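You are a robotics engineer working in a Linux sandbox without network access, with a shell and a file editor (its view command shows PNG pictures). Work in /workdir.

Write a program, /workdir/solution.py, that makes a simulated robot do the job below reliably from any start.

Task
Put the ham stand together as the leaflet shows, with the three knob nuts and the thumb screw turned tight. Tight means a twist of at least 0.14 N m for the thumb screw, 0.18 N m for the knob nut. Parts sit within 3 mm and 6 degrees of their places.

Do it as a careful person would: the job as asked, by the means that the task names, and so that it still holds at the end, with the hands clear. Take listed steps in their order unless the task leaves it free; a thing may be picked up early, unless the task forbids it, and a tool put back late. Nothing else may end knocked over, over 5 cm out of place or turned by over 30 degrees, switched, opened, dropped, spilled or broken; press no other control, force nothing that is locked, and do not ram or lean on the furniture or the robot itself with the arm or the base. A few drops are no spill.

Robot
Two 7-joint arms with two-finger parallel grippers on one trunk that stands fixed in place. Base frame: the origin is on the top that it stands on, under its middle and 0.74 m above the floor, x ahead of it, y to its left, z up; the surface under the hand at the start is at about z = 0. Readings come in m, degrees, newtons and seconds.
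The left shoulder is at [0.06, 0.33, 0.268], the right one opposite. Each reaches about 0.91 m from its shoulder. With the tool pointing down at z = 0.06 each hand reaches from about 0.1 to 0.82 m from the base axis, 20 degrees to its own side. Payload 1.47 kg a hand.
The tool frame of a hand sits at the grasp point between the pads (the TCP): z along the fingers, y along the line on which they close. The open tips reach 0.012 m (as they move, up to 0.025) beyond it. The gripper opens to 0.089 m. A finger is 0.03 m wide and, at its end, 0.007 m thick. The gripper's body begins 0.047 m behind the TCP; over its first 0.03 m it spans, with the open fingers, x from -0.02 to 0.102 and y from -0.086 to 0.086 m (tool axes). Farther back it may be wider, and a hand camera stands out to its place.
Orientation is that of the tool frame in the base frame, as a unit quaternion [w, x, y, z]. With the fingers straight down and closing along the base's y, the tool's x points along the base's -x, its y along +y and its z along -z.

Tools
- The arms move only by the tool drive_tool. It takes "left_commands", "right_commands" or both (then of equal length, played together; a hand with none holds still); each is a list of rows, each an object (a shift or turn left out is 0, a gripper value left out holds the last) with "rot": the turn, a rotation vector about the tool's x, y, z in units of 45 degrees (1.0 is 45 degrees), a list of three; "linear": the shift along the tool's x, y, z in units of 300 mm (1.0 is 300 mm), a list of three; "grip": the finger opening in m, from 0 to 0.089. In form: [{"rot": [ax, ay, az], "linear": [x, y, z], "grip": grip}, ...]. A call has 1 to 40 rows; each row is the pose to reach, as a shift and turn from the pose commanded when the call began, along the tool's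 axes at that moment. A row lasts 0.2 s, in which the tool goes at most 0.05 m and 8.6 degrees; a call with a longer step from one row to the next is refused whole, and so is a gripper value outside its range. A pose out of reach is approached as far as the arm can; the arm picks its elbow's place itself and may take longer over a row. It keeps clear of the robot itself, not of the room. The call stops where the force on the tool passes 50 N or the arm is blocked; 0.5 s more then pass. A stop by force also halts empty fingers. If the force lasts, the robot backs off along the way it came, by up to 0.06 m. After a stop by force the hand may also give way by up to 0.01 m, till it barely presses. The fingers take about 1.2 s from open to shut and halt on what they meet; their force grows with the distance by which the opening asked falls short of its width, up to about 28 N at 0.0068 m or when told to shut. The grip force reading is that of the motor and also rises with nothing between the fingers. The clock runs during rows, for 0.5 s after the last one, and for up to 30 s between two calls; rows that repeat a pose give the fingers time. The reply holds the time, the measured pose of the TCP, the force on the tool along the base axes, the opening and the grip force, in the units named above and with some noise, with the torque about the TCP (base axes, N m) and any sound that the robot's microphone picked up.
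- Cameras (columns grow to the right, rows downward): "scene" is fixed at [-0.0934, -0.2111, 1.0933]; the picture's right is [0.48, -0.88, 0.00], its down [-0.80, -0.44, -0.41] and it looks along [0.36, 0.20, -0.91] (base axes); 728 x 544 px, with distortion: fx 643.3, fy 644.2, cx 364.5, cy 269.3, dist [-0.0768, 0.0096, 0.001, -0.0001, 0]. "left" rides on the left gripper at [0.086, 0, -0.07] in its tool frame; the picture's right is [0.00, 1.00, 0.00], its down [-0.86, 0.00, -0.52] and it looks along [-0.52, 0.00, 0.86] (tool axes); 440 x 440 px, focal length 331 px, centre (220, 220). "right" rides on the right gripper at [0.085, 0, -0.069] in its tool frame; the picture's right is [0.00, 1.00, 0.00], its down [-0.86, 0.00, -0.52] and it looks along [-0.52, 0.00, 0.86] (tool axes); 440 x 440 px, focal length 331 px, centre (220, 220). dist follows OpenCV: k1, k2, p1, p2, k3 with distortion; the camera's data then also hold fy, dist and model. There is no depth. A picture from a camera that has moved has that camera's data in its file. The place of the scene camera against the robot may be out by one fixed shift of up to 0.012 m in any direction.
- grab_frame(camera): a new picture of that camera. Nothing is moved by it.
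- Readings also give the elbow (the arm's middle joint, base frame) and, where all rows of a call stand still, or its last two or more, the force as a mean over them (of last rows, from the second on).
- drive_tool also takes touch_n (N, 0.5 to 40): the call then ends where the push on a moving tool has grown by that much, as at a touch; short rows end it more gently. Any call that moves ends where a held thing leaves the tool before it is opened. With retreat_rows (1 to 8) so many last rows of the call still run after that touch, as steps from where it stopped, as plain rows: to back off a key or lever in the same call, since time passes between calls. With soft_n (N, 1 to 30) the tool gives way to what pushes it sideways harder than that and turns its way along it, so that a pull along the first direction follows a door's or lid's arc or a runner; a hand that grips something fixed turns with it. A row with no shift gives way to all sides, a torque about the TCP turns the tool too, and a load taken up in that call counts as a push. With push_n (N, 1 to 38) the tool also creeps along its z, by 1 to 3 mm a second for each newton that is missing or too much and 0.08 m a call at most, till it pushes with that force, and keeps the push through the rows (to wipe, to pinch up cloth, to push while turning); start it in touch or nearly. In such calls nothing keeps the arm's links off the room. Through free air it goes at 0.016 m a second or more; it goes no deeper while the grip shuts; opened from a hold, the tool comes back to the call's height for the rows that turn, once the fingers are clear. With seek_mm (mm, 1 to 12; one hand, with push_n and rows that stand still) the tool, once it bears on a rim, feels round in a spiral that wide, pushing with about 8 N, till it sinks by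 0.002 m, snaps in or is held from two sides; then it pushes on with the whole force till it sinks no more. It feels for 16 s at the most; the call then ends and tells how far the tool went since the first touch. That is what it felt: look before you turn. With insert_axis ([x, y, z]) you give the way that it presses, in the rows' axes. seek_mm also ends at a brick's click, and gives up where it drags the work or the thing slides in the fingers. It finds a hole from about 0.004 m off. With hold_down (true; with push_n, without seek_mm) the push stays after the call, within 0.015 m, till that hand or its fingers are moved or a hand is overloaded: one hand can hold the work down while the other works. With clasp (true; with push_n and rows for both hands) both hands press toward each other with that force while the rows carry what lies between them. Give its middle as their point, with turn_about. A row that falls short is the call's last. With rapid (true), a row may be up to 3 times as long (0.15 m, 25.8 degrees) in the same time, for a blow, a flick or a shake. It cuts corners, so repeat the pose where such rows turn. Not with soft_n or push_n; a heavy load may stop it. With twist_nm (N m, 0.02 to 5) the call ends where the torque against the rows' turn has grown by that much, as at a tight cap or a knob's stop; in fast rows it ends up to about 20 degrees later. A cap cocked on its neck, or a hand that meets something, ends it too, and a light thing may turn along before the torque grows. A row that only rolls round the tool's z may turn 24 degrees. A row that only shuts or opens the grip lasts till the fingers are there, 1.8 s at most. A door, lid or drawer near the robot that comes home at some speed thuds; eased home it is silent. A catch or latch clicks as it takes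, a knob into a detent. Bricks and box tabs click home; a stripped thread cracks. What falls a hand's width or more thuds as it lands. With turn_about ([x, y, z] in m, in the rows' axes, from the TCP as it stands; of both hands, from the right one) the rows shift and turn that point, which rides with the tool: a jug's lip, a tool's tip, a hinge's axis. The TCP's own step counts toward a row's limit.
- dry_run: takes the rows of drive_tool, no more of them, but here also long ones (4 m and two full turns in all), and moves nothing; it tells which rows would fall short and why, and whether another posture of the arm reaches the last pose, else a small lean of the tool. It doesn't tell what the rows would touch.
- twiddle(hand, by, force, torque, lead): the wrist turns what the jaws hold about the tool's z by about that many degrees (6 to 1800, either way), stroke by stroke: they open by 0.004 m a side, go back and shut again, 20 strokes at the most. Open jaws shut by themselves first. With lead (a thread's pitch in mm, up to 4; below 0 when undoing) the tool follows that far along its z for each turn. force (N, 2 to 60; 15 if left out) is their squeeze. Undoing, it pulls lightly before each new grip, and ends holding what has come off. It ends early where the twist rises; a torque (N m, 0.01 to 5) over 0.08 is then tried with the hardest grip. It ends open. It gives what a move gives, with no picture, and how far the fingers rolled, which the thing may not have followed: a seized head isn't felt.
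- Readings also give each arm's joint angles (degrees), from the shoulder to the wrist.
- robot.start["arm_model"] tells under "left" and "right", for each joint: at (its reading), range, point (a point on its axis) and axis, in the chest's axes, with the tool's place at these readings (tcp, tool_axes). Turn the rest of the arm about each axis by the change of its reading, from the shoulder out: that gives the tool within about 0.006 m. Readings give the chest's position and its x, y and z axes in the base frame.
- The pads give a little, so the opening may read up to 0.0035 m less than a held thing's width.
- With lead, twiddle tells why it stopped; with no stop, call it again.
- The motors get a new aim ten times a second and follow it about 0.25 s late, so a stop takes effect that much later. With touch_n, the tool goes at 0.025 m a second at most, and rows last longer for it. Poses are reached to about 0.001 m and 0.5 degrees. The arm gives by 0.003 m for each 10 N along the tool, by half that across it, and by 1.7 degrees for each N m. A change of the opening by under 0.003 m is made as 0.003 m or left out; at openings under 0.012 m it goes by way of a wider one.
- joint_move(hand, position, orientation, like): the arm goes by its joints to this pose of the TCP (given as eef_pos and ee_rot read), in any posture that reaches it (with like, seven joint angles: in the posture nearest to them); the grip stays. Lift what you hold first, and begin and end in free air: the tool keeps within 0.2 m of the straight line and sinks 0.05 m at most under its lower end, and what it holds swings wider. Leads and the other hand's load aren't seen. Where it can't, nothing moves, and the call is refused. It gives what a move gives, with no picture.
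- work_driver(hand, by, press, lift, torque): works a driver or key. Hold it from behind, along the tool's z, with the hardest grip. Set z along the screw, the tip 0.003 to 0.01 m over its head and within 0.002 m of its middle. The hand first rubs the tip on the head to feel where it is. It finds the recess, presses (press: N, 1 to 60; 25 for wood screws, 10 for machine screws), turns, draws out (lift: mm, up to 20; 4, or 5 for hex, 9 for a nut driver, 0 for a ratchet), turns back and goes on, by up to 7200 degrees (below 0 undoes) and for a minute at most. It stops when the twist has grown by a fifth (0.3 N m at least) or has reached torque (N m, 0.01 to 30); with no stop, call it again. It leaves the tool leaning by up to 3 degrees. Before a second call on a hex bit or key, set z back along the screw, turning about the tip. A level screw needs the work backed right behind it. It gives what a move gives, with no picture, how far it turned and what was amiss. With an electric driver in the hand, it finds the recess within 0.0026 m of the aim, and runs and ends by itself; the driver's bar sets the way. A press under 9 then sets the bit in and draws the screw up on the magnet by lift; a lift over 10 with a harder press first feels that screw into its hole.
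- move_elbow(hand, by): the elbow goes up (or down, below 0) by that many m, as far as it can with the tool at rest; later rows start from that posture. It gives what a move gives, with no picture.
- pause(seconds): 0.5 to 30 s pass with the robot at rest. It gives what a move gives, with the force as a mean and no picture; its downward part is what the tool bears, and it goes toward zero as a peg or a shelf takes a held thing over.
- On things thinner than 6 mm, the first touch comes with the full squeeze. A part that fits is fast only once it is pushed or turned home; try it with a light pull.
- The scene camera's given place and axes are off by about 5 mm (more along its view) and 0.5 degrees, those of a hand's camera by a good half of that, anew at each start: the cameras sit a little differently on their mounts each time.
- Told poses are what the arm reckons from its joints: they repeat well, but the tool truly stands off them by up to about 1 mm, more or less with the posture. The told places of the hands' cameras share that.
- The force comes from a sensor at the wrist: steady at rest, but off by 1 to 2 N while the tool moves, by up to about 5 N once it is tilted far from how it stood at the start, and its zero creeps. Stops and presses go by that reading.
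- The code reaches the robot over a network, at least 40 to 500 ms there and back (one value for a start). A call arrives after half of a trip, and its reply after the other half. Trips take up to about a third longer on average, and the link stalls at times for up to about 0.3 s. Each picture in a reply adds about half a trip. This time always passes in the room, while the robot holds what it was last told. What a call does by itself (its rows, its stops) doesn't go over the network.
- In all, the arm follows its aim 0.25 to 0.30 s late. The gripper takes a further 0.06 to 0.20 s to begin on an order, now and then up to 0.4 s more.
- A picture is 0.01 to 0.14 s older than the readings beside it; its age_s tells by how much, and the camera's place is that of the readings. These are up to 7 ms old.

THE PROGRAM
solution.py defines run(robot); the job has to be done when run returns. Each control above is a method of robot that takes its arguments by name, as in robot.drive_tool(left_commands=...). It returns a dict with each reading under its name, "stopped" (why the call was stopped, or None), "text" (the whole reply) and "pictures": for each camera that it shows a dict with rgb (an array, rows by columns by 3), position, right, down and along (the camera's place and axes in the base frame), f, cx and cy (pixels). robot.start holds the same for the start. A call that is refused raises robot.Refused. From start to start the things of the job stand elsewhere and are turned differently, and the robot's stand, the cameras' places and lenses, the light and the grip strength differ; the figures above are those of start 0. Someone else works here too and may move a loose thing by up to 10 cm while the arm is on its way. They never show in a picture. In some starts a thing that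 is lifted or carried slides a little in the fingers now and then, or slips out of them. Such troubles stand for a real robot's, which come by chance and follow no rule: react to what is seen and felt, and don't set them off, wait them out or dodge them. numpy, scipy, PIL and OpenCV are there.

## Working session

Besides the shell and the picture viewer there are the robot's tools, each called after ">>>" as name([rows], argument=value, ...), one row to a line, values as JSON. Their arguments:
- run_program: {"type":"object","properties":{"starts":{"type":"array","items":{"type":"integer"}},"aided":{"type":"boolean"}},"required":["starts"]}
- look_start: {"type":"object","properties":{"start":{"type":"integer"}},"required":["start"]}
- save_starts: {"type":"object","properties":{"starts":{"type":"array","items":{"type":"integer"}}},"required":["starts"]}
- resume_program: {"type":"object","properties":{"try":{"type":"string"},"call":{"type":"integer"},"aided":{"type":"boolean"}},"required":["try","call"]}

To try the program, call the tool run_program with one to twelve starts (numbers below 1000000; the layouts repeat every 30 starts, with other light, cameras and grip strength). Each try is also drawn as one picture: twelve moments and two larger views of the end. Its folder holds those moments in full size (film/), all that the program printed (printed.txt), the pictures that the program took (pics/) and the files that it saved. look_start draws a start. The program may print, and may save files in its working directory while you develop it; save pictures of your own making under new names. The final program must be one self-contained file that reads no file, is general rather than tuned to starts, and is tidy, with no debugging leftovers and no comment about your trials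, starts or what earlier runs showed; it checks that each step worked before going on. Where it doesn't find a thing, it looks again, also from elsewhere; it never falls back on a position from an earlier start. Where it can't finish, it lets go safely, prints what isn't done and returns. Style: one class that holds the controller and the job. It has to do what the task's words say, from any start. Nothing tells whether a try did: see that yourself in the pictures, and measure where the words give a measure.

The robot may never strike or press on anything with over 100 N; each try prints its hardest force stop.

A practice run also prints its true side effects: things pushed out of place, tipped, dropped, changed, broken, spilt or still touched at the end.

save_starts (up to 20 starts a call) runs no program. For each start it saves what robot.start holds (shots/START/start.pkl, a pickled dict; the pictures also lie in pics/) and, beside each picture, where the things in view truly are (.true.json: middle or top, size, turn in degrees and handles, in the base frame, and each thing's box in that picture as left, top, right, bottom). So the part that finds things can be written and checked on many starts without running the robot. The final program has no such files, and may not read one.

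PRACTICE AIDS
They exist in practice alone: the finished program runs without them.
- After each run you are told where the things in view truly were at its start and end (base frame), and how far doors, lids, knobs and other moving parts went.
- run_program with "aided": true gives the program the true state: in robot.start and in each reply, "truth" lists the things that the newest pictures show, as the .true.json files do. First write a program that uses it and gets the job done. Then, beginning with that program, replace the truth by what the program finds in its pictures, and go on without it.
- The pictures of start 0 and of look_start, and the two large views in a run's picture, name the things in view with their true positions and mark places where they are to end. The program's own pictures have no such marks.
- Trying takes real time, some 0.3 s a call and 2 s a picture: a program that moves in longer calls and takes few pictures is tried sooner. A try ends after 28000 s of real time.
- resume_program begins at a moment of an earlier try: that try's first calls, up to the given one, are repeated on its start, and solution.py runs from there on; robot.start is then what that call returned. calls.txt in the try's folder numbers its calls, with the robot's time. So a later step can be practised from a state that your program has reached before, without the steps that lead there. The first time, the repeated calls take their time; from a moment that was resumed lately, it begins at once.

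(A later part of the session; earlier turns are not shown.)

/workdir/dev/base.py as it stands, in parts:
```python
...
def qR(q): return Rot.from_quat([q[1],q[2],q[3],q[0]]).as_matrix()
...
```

View /workdir/tmp/a.png

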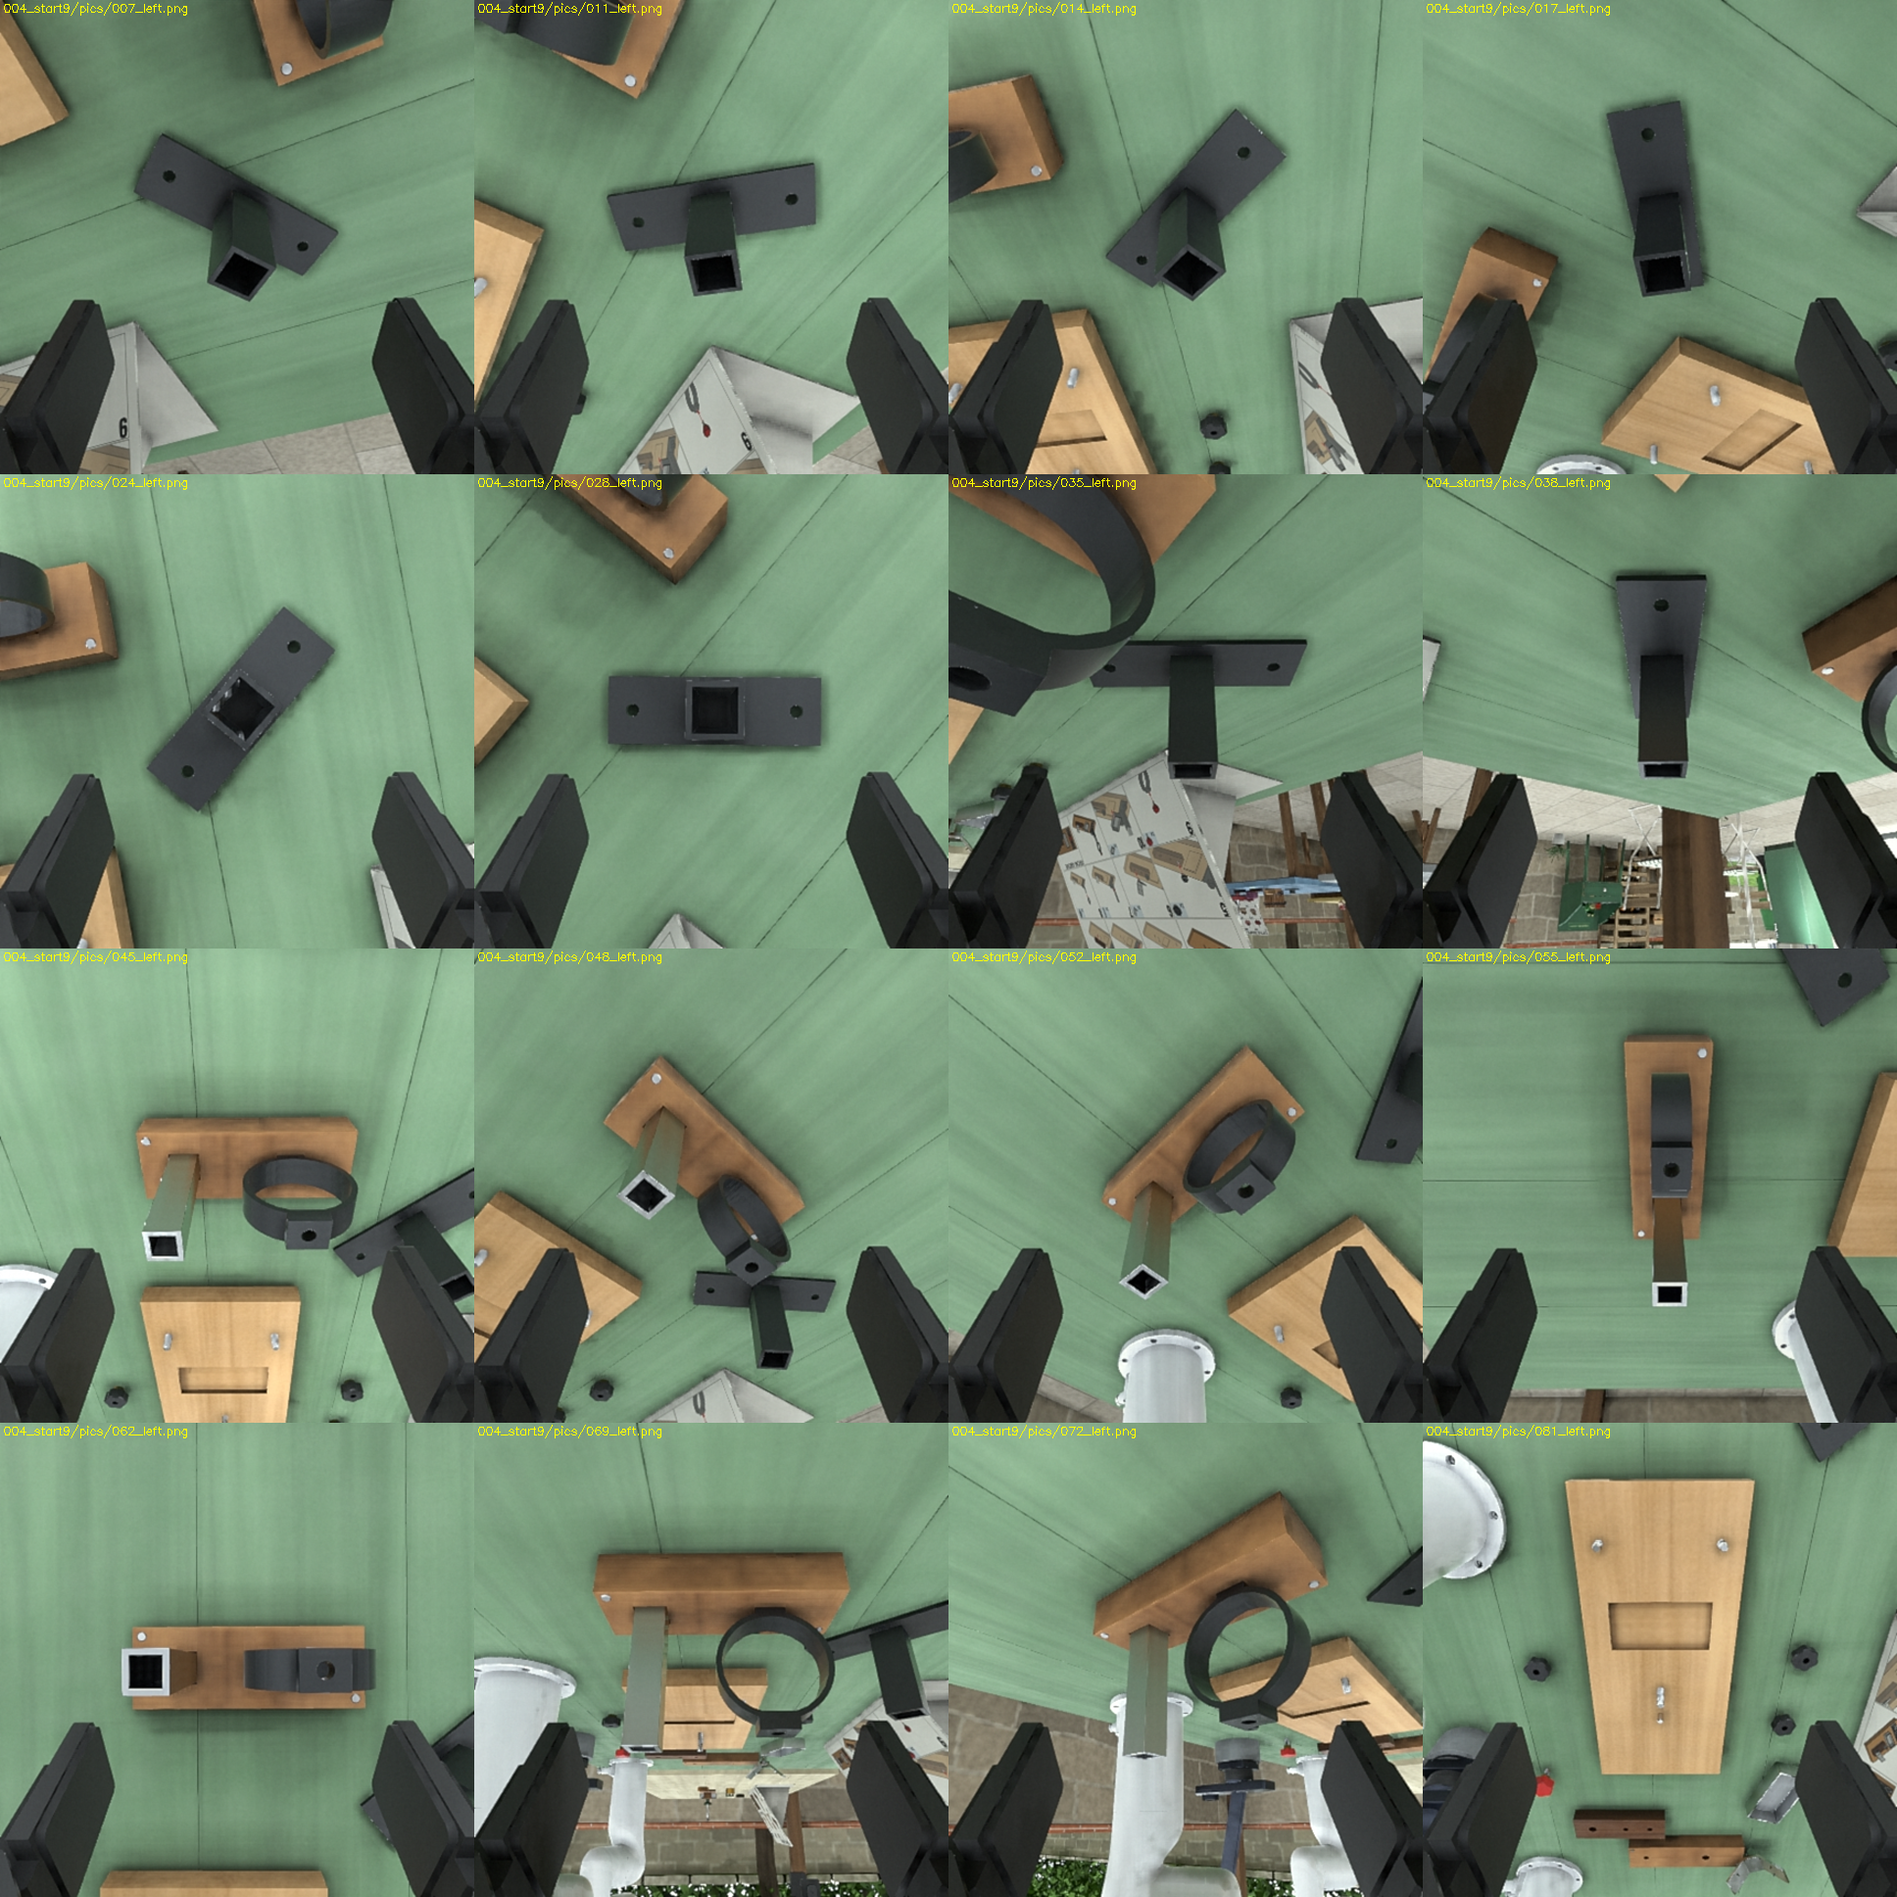

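View /workdir/tmp/b.png

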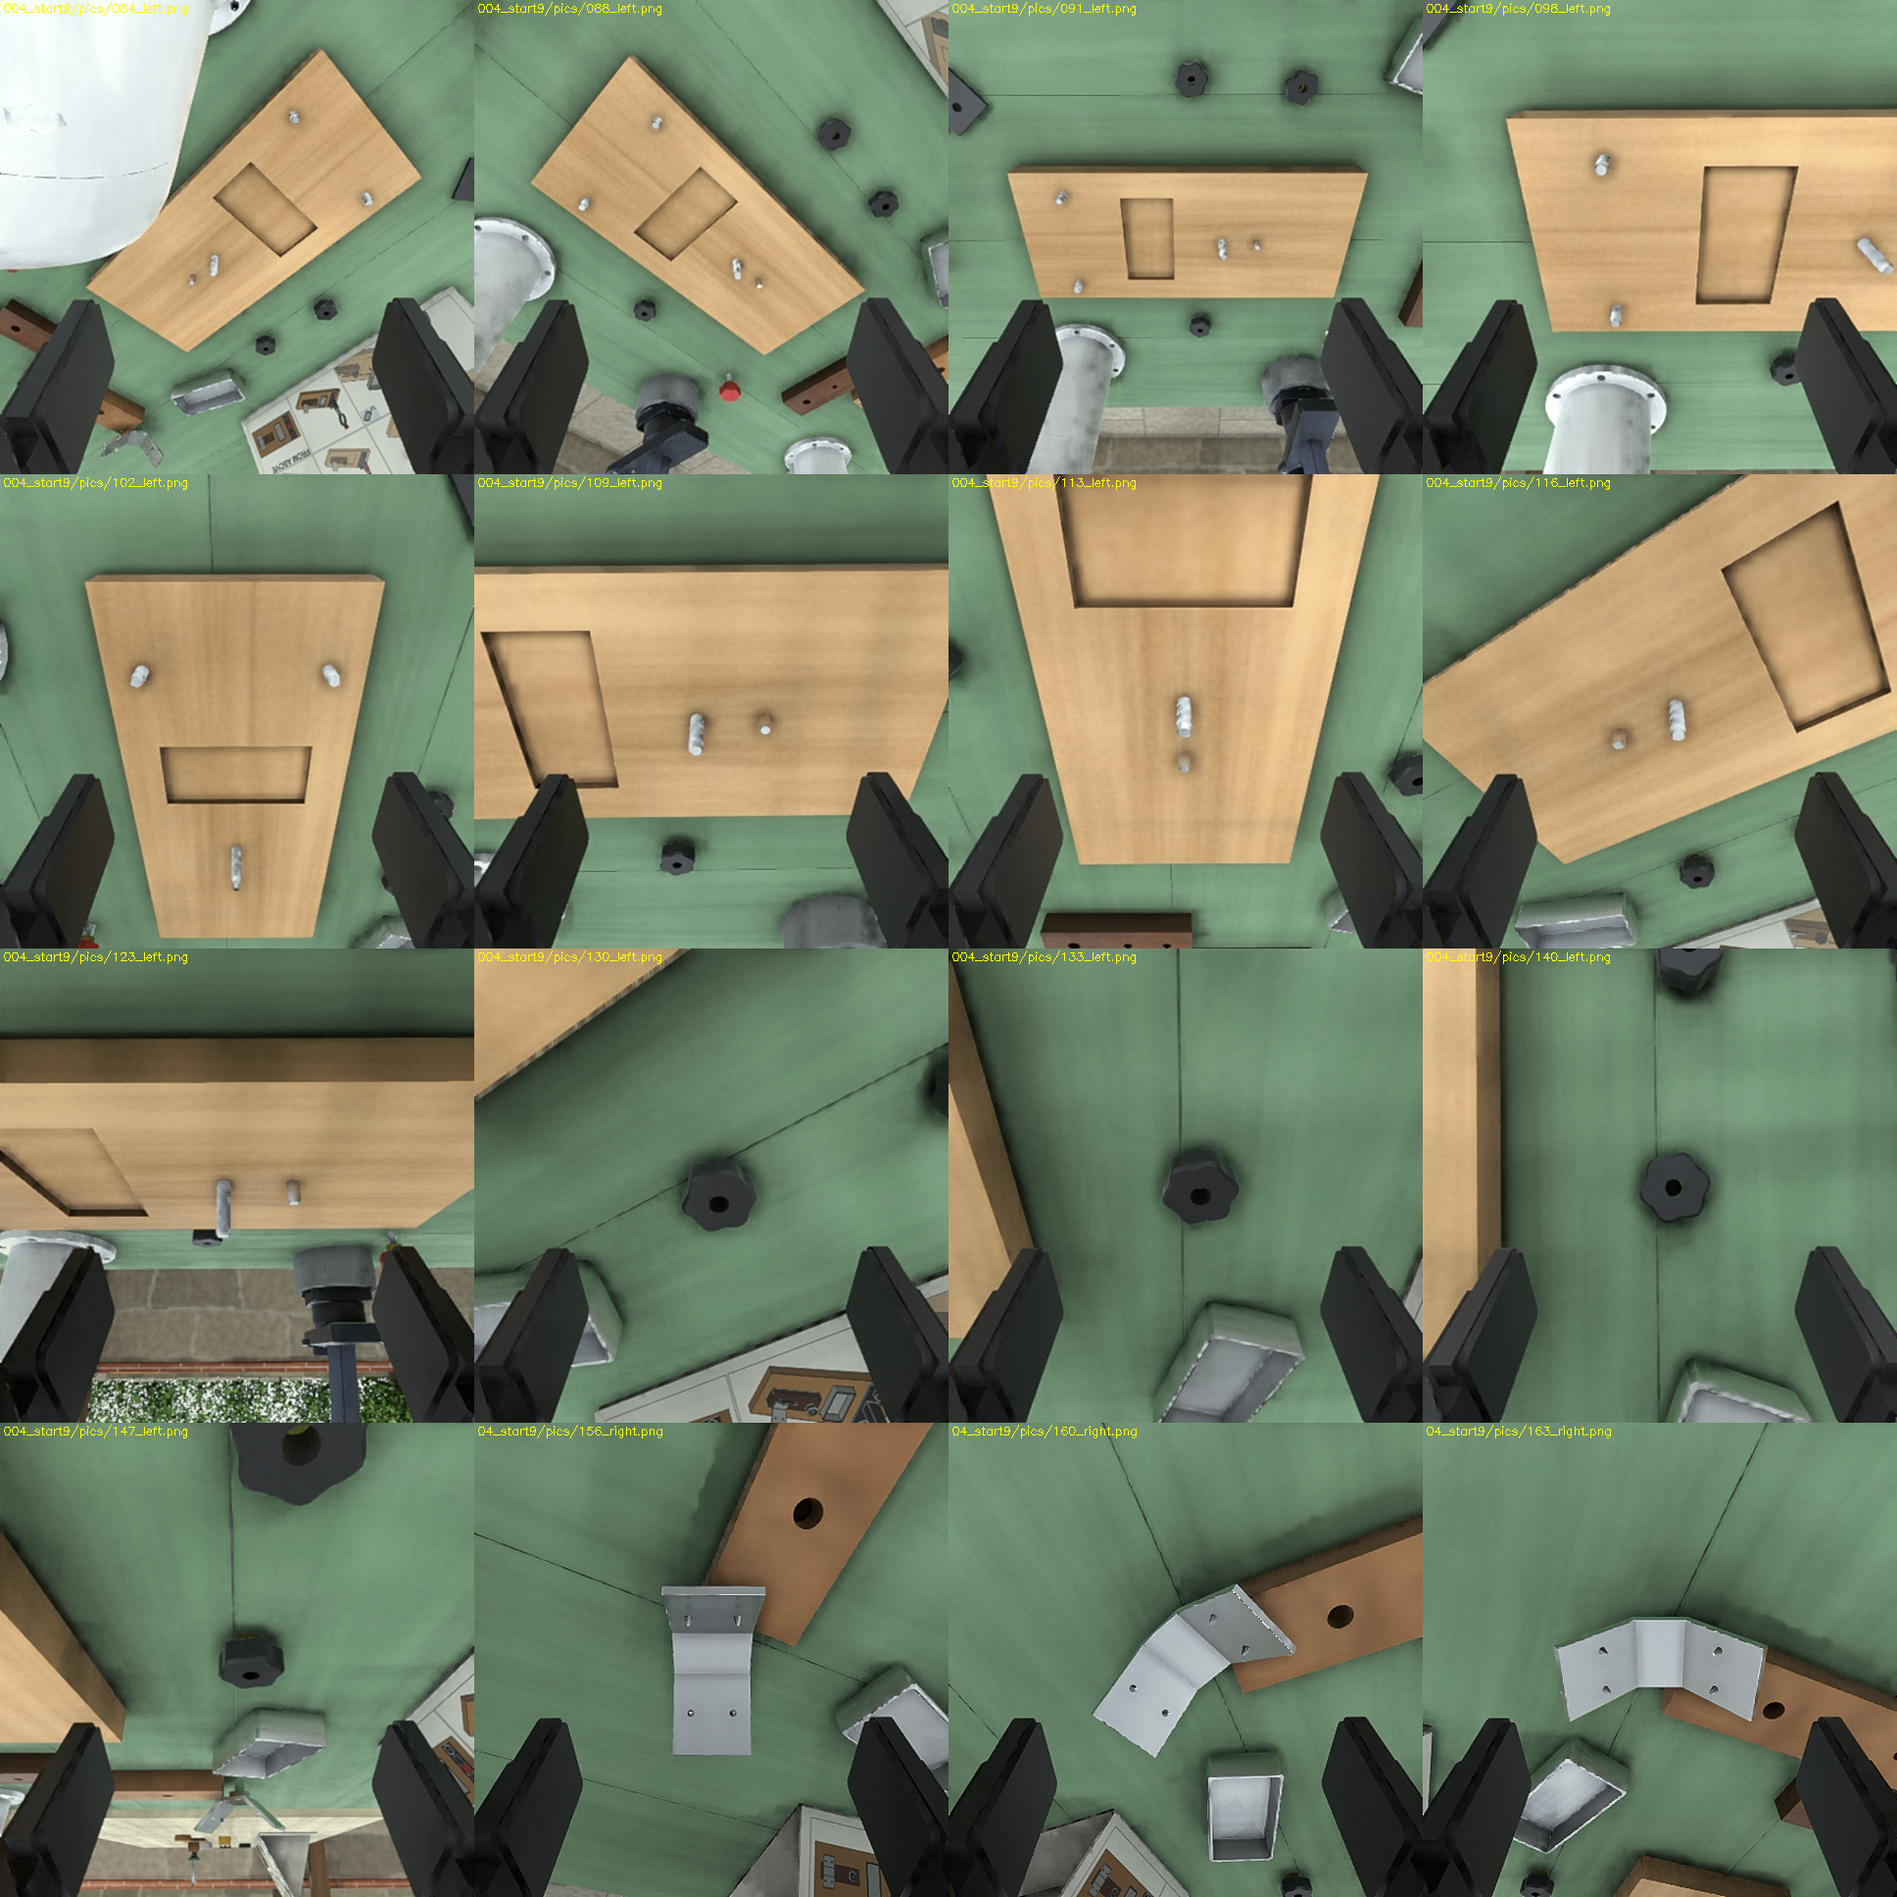

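View /workdir/tmp/c.png

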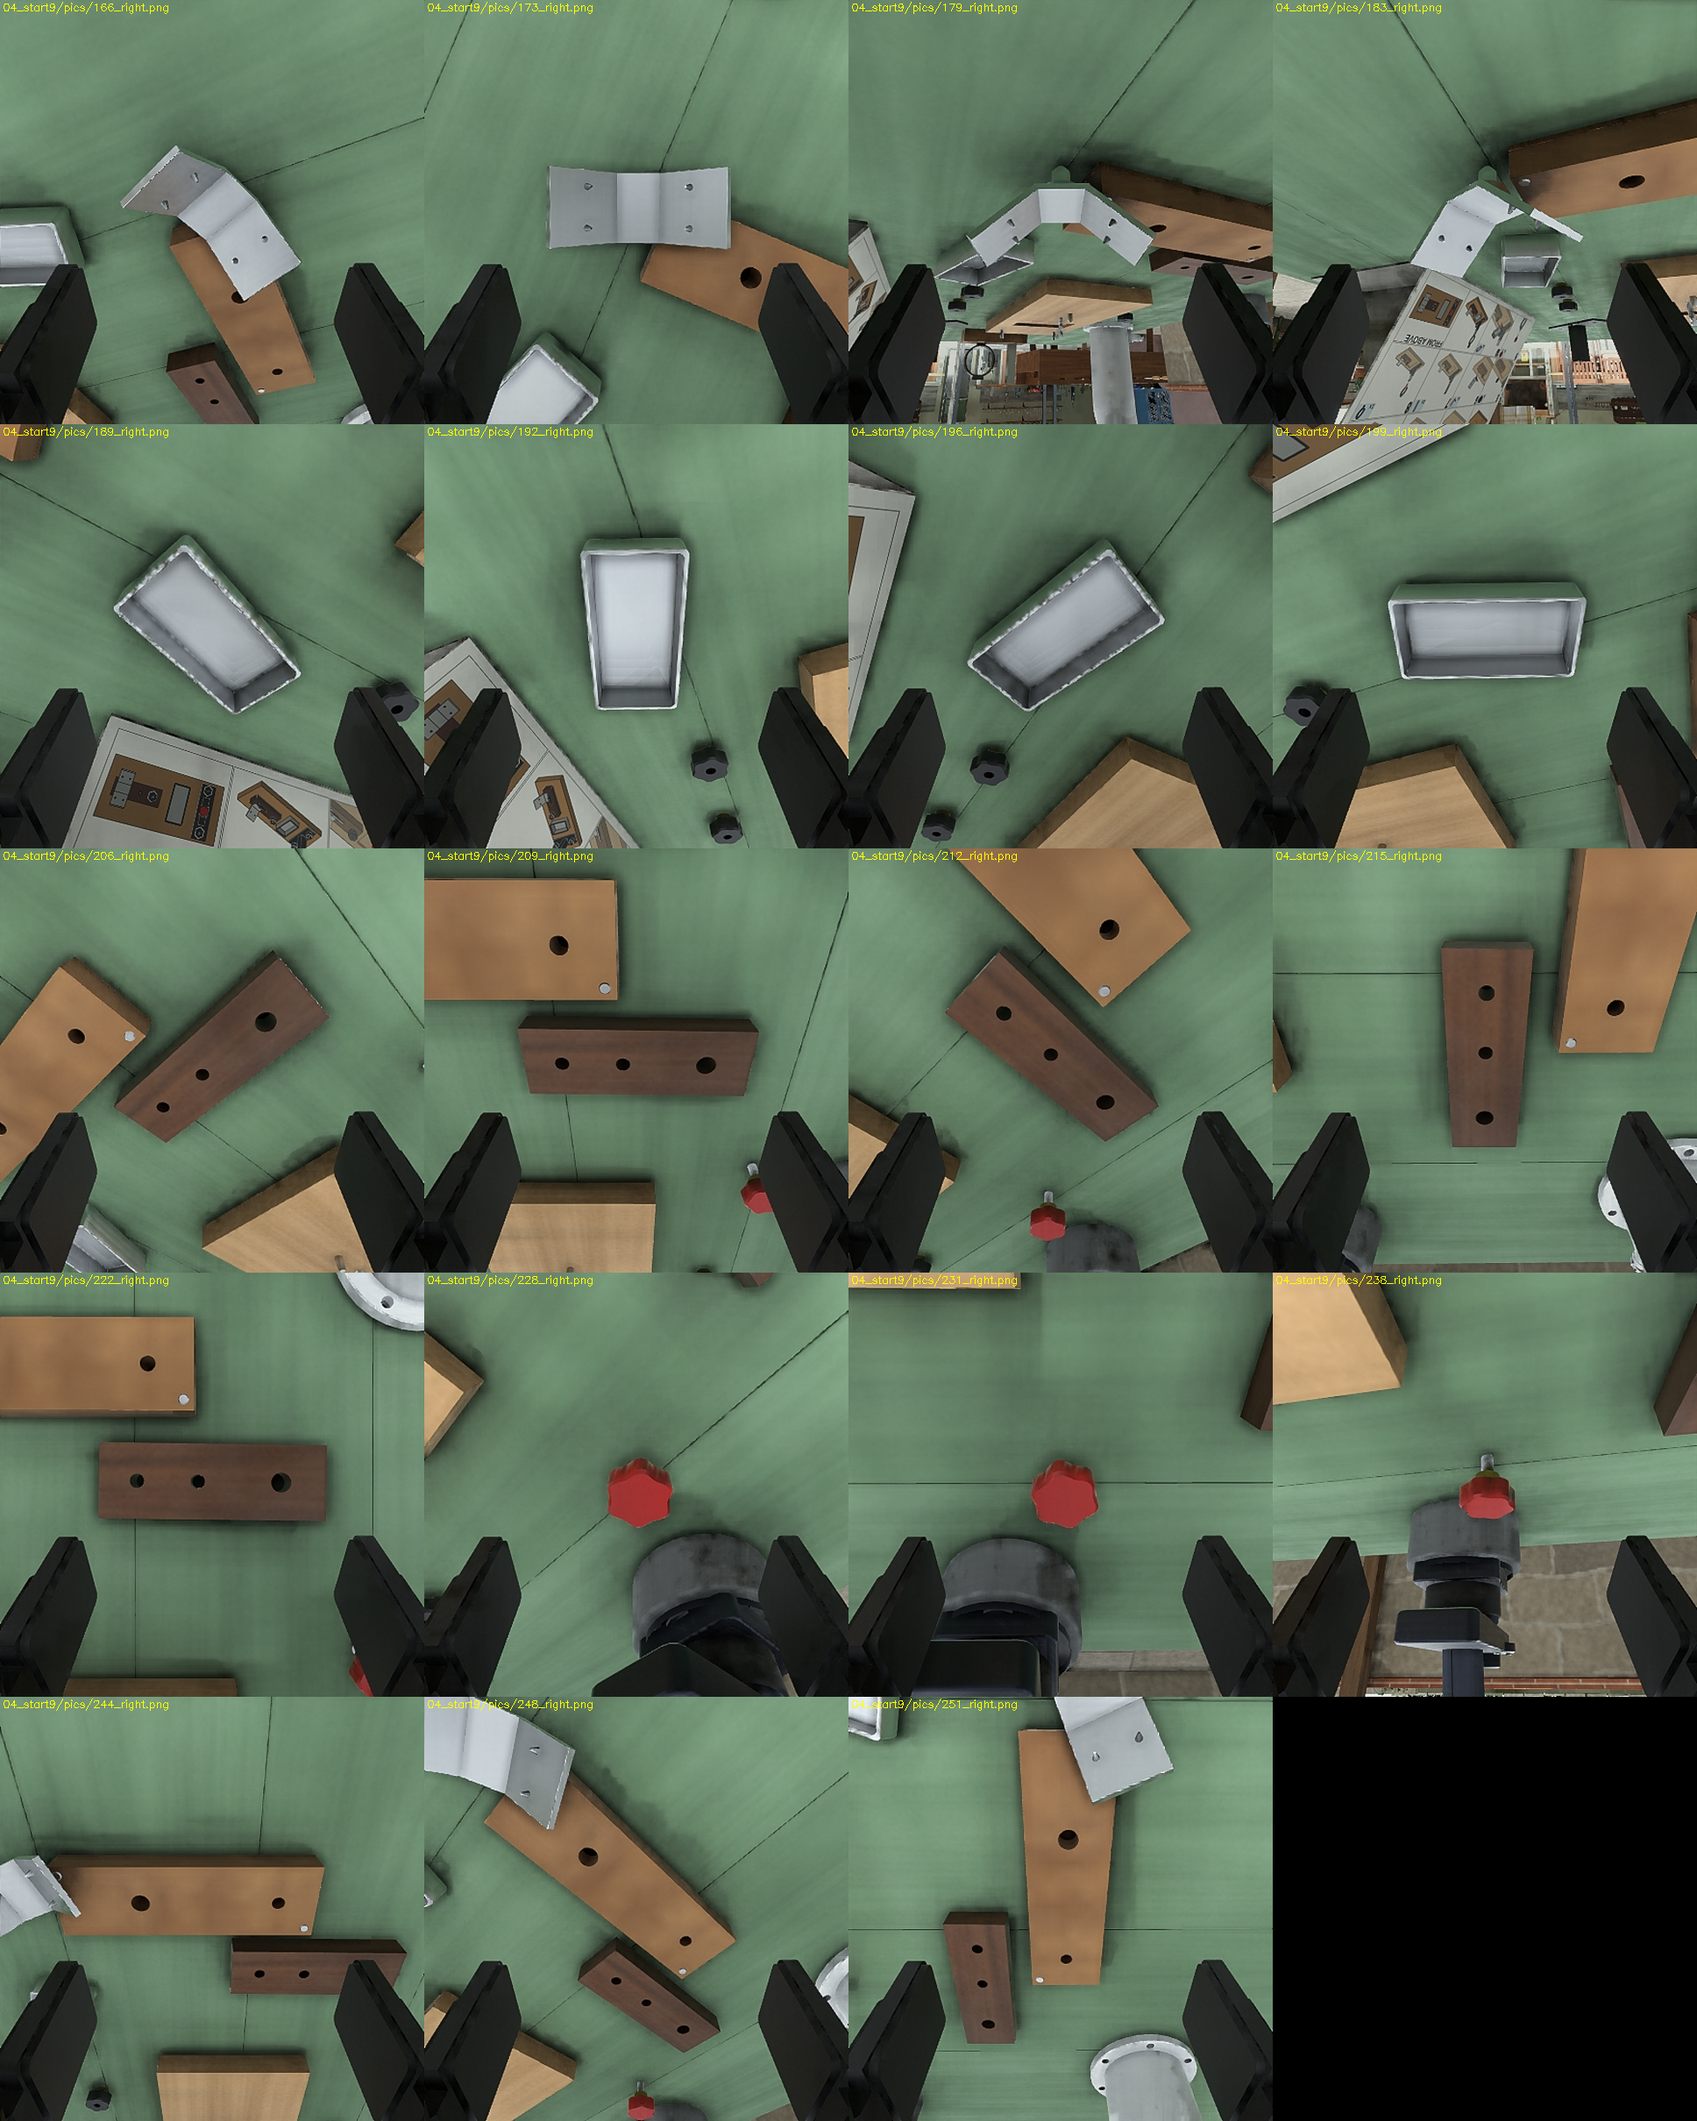

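```bash
cd /workdir; python3 - <<'E'
import pickle,numpy as np,cv2,sys
sys.path.insert(0,'dev')
from base import *
np.set_printoptions(precision=4,suppress=True,linewidth=200)
ims=[]
for s in range(30):
    p=pickle.load(open(f'shots/{s}/start.pkl','rb'))
    for h in('left','right'):
        c=p['pictures'][h]; R=qR(p[h+'_ee_rot']); 
        if s<8: print(s,h,R.T@(c['position']-p[h+'_eef_pos']),R.T@c['along'],R.T@c['right'],c['f'],c['cx'],c['rgb'].shape,c.get('dist'),p[h+'_width'])
        ims.append(c['rgb'])
print(set((pickle.load(open(f'shots/{s}/start.pkl','rb'))['pictures']['left']['f']) for s in range(30)))
S=np.vstack([np.hstack([cv2.resize(i,None,fx=.5,fy=.5,interpolation=cv2.INTER_AREA) for i in ims[r*8:r*8+8]]) for r in range(7)])
cv2.imwrite('tmp/a.png',S[:,:,::-1])
L=pickle.load(open('runs/004_start9/log.pkl','rb'))
for n,kw,o in L[:40]:
    if n=='drive_tool': last=o
    if n=='grab_frame' and kw['camera']=='left':
        c=o['pictures']['left']; R=qR(last['left_ee_rot']); print(R.T@(c['position']-last['left_eef_pos']),R.T@c['along'],c['age_s'])
E
```

```text
0 left [ 0.0855  0.0002 -0.0694] [-0.518  -0.001   0.8554] [-0.      1.      0.0012] 331.1 220.0 (440, 440, 3) None 0.0889
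0 right [ 0.0859  0.0003 -0.0687] [-0.5174  0.0002  0.8557] [0.0014 1.     0.0006] 331.1 220.0 (440, 440, 3) None 0.0889
1 left [ 0.0866  0.0005 -0.0696] [-0.5181 -0.0008  0.8553] [0.0014 1.     0.0018] 331.1 220.0 (440, 440, 3) None 0.0889
1 right [ 0.0864 -0.0004 -0.0701] [-0.5179  0.0004  0.8554] [0.0013 1.     0.0004] 331.1 220.0 (440, 440, 3) None 0.0889
2 left [ 0.0865  0.0003 -0.0698] [-0.5161 -0.0011  0.8565] [-0.0005  1.      0.0009] 331.1 220.0 (440, 440, 3) None 0.0888
2 right [ 0.0861 -0.0005 -0.0702] [-0.5166 -0.0012  0.8562] [-0.0005  1.      0.0011] 331.1 220.0 (440, 440, 3) None 0.0888
3 left [ 0.0868 -0.0003 -0.0702] [-0.5162  0.0006  0.8565] [-0.0002  1.     -0.0009] 331.1 220.0 (440, 440, 3) None 0.0889
3 right [ 0.0857 -0.0004 -0.0699] [-0.5165  0.0014  0.8564] [ 0.0011  1.     -0.001 ] 331.1 220.0 (440, 440, 3) None 0.0889
4 left [ 0.0865 -0.0002 -0.0695] [-0.5172 -0.0018  0.8559] [0.0003 1.     0.0023] 331.1 220.0 (440, 440, 3) None 0.0889
4 right [ 0.0855 -0.0004 -0.0701] [-0.5164 -0.0016  0.8564] [0.     1.     0.0019] 331.1 220.0 (440, 440, 3) None 0.0889
5 left [ 0.0859  0.0006 -0.07  ] [-0.5168  0.0017  0.8561] [ 0.0031  1.     -0.    ] 331.1 220.0 (440, 440, 3) None 0.0887
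5 right [ 0.0869 -0.0004 -0.0704] [-0.5178  0.0003  0.8555] [0.0029 1.     0.0016] 331.1 220.0 (440, 440, 3) None 0.0887
6 left [ 0.0863  0.0002 -0.0701] [-0.5166  0.0006  0.8562] [-0.0002  1.     -0.0008] 331.1 220.0 (440, 440, 3) None 0.0887
6 right [ 0.0864 -0.0003 -0.07  ] [-0.517   0.0005  0.8561] [-0.0004  1.     -0.0008] 331.1 220.0 (440, 440, 3) None 0.0887
7 left [ 0.0864  0.0005 -0.0699] [-0.5171  0.0017  0.8559] [ 0.0001  1.     -0.002 ] 331.1 220.0 (440, 440, 3) None 0.0889
7 right [ 0.0867 -0.0009 -0.0702] [-0.5178  0.0025  0.8555] [ 0.0011  1.     -0.0023] 331.1 220.0 (440, 440, 3) None 0.0889
{331.1}
[ 0.086   0.0007 -0.0697] [-0.5183 -0.      0.8552] 0.023
[ 0.0861  0.0009 -0.0697] [-0.5174  0.0005  0.8557] 0.03
[ 0.0869  0.0006 -0.0697] [-0.5164  0.0015  0.8563] 0.038
[ 0.0871  0.0001 -0.0697] [-0.5167  0.0003  0.8562] 0.047
[ 0.0866  0.0005 -0.0695] [-0.5169  0.0002  0.8561] 0.043
[ 0.0862  0.0009 -0.0701] [-0.5163  0.0004  0.8564] 0.029
[ 0.0864  0.0006 -0.0697] [-0.516   0.0022  0.8566] 0.03
[-0.0962 -0.2057  0.0309] [0.2412 0.868  0.4341] 0.03
```

View /workdir/tmp/a.png

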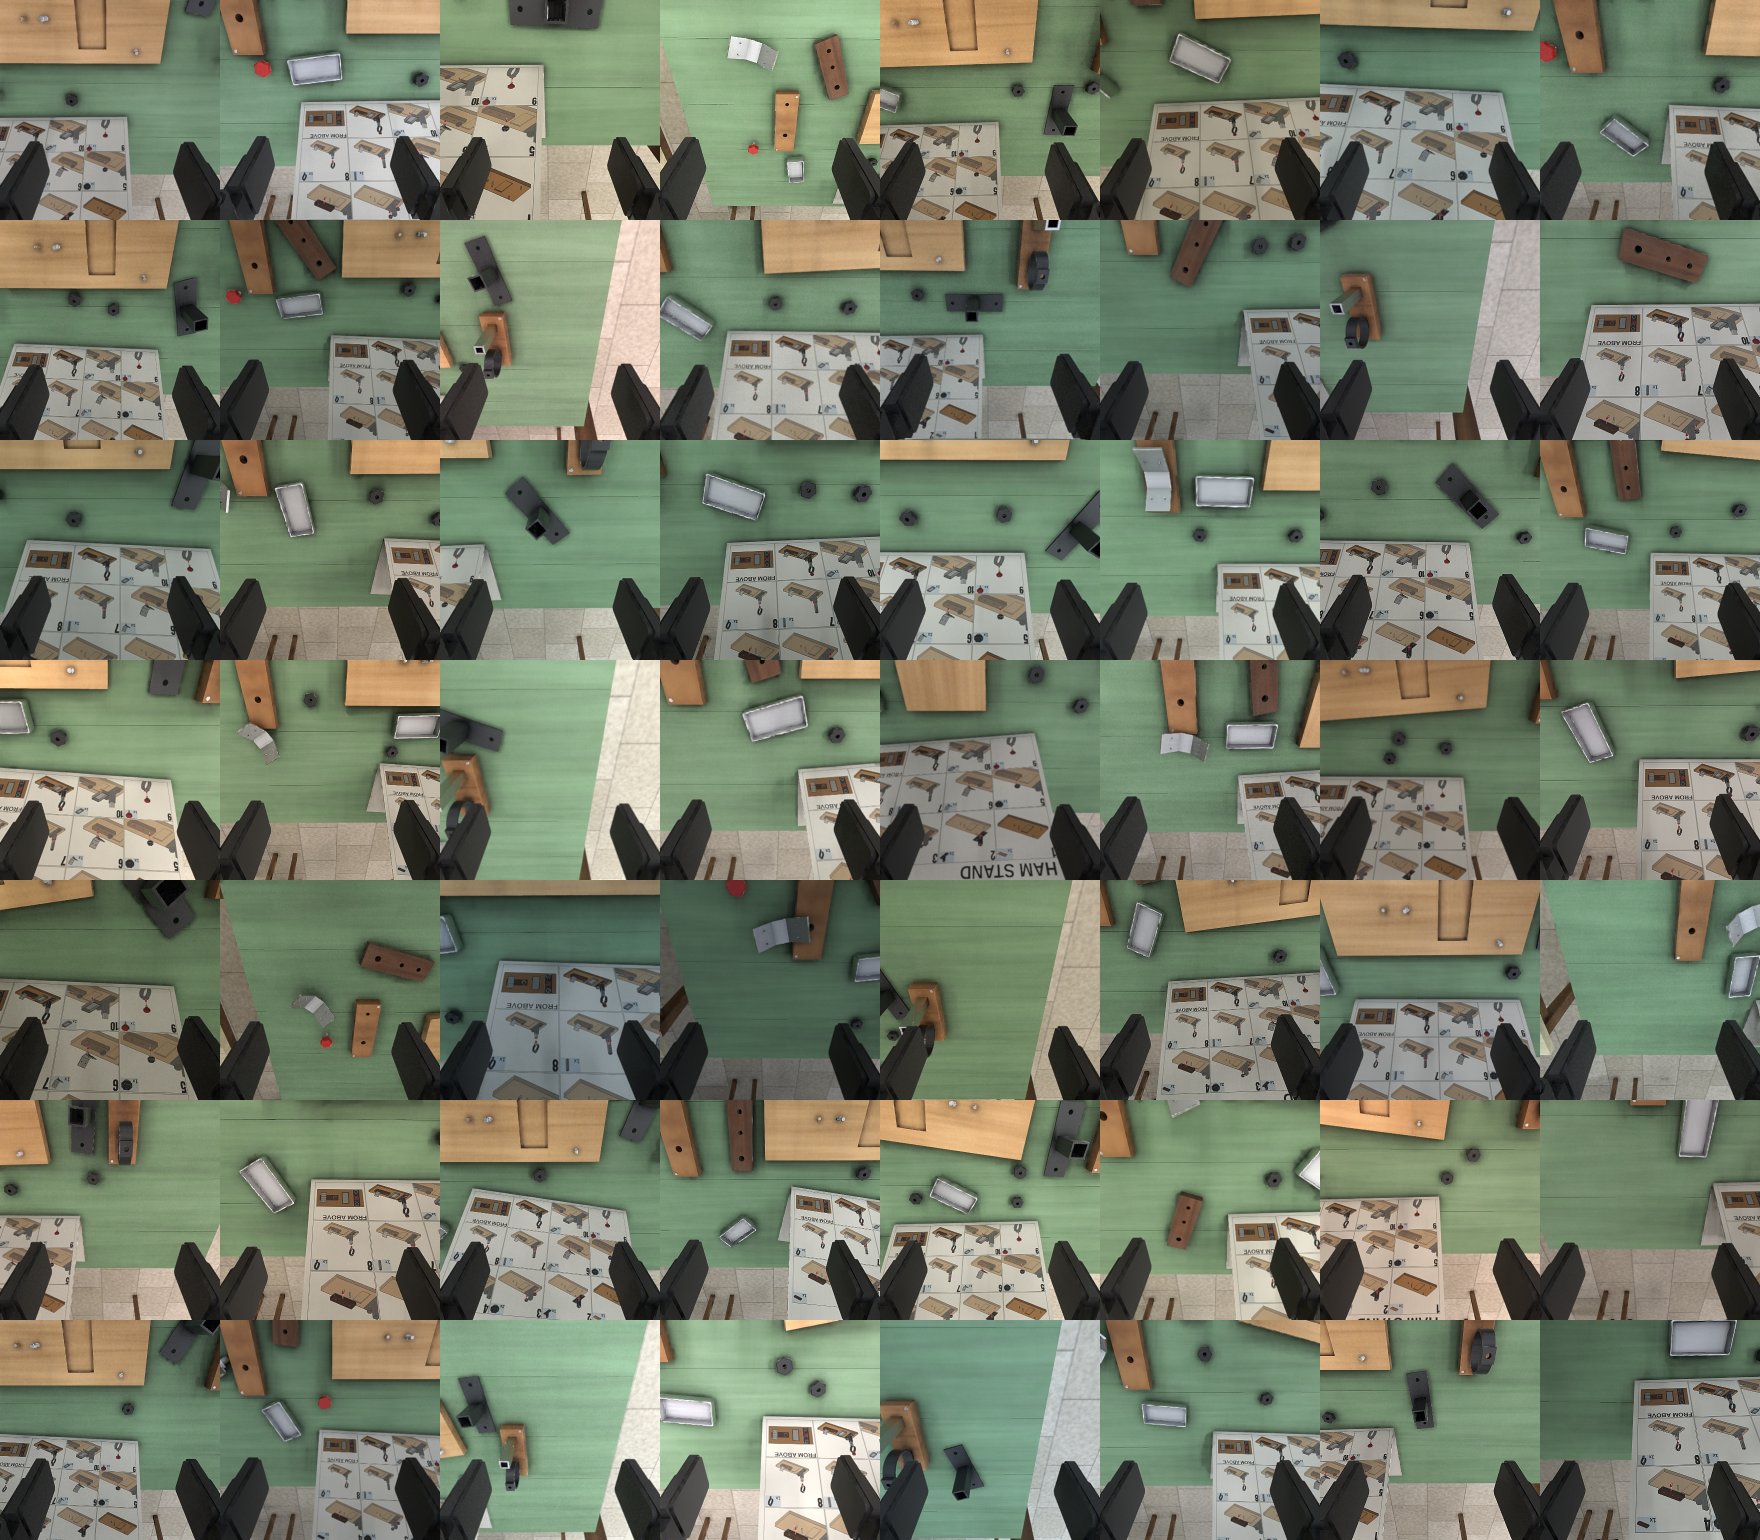

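```bash
cd /workdir; python3 - <<'E'
import json
for s in range(30):
    T={}
    for c in('scene','left','right'):
        for t in json.load(open(f'shots/{s}/pics/000_{c}.true.json'))['things']:
            T[(t['name'],tuple(t['centre']))]=t
    print(s,len(T),[(t['name'],t['tilt'],t['centre'],t['foot_top_z']) for t in T.values() if t['tilt']!=0 or (t['foot_top_z'][0]!=0 and t['name'] not in('hoop','square arm'))], [k for t in T.values() for k in t if k not in('name','centre','size','yaw','tilt','foot_top_z','box')])
E
```

```text
0 12 [] []
1 11 [] []
2 11 [('swivel cradle', 90, [0.484, -0.354, 0.022], [0.0, 0.044])] []
3 11 [] []
4 10 [] []
5 12 [] []
6 12 [] []
7 10 [] []
8 12 [('thumb screw', 62, [0.227, -0.384, 0.012], [-0.015, 0.039])] []
9 12 [] []
10 12 [('swivel cradle', 0, [0.355, -0.335, 0.037], [0.006, 0.067])] []
11 12 [('swivel cradle', 90, [0.204, -0.273, 0.022], [0.0, 0.044])] []
12 11 [] []
13 12 [] []
14 12 [] []
15 12 [] []
16 12 [] []
17 12 [] []
18 12 [] []
19 11 [] []
20 12 [] []
21 12 [] []
22 12 [] []
23 11 [] []
24 12 [('swivel cradle', 51, [0.35, -0.401, 0.021], [-0.037, 0.079])] []
25 11 [] []
26 12 [] []
27 12 [] []
28 12 [] []
29 12 [] []
```

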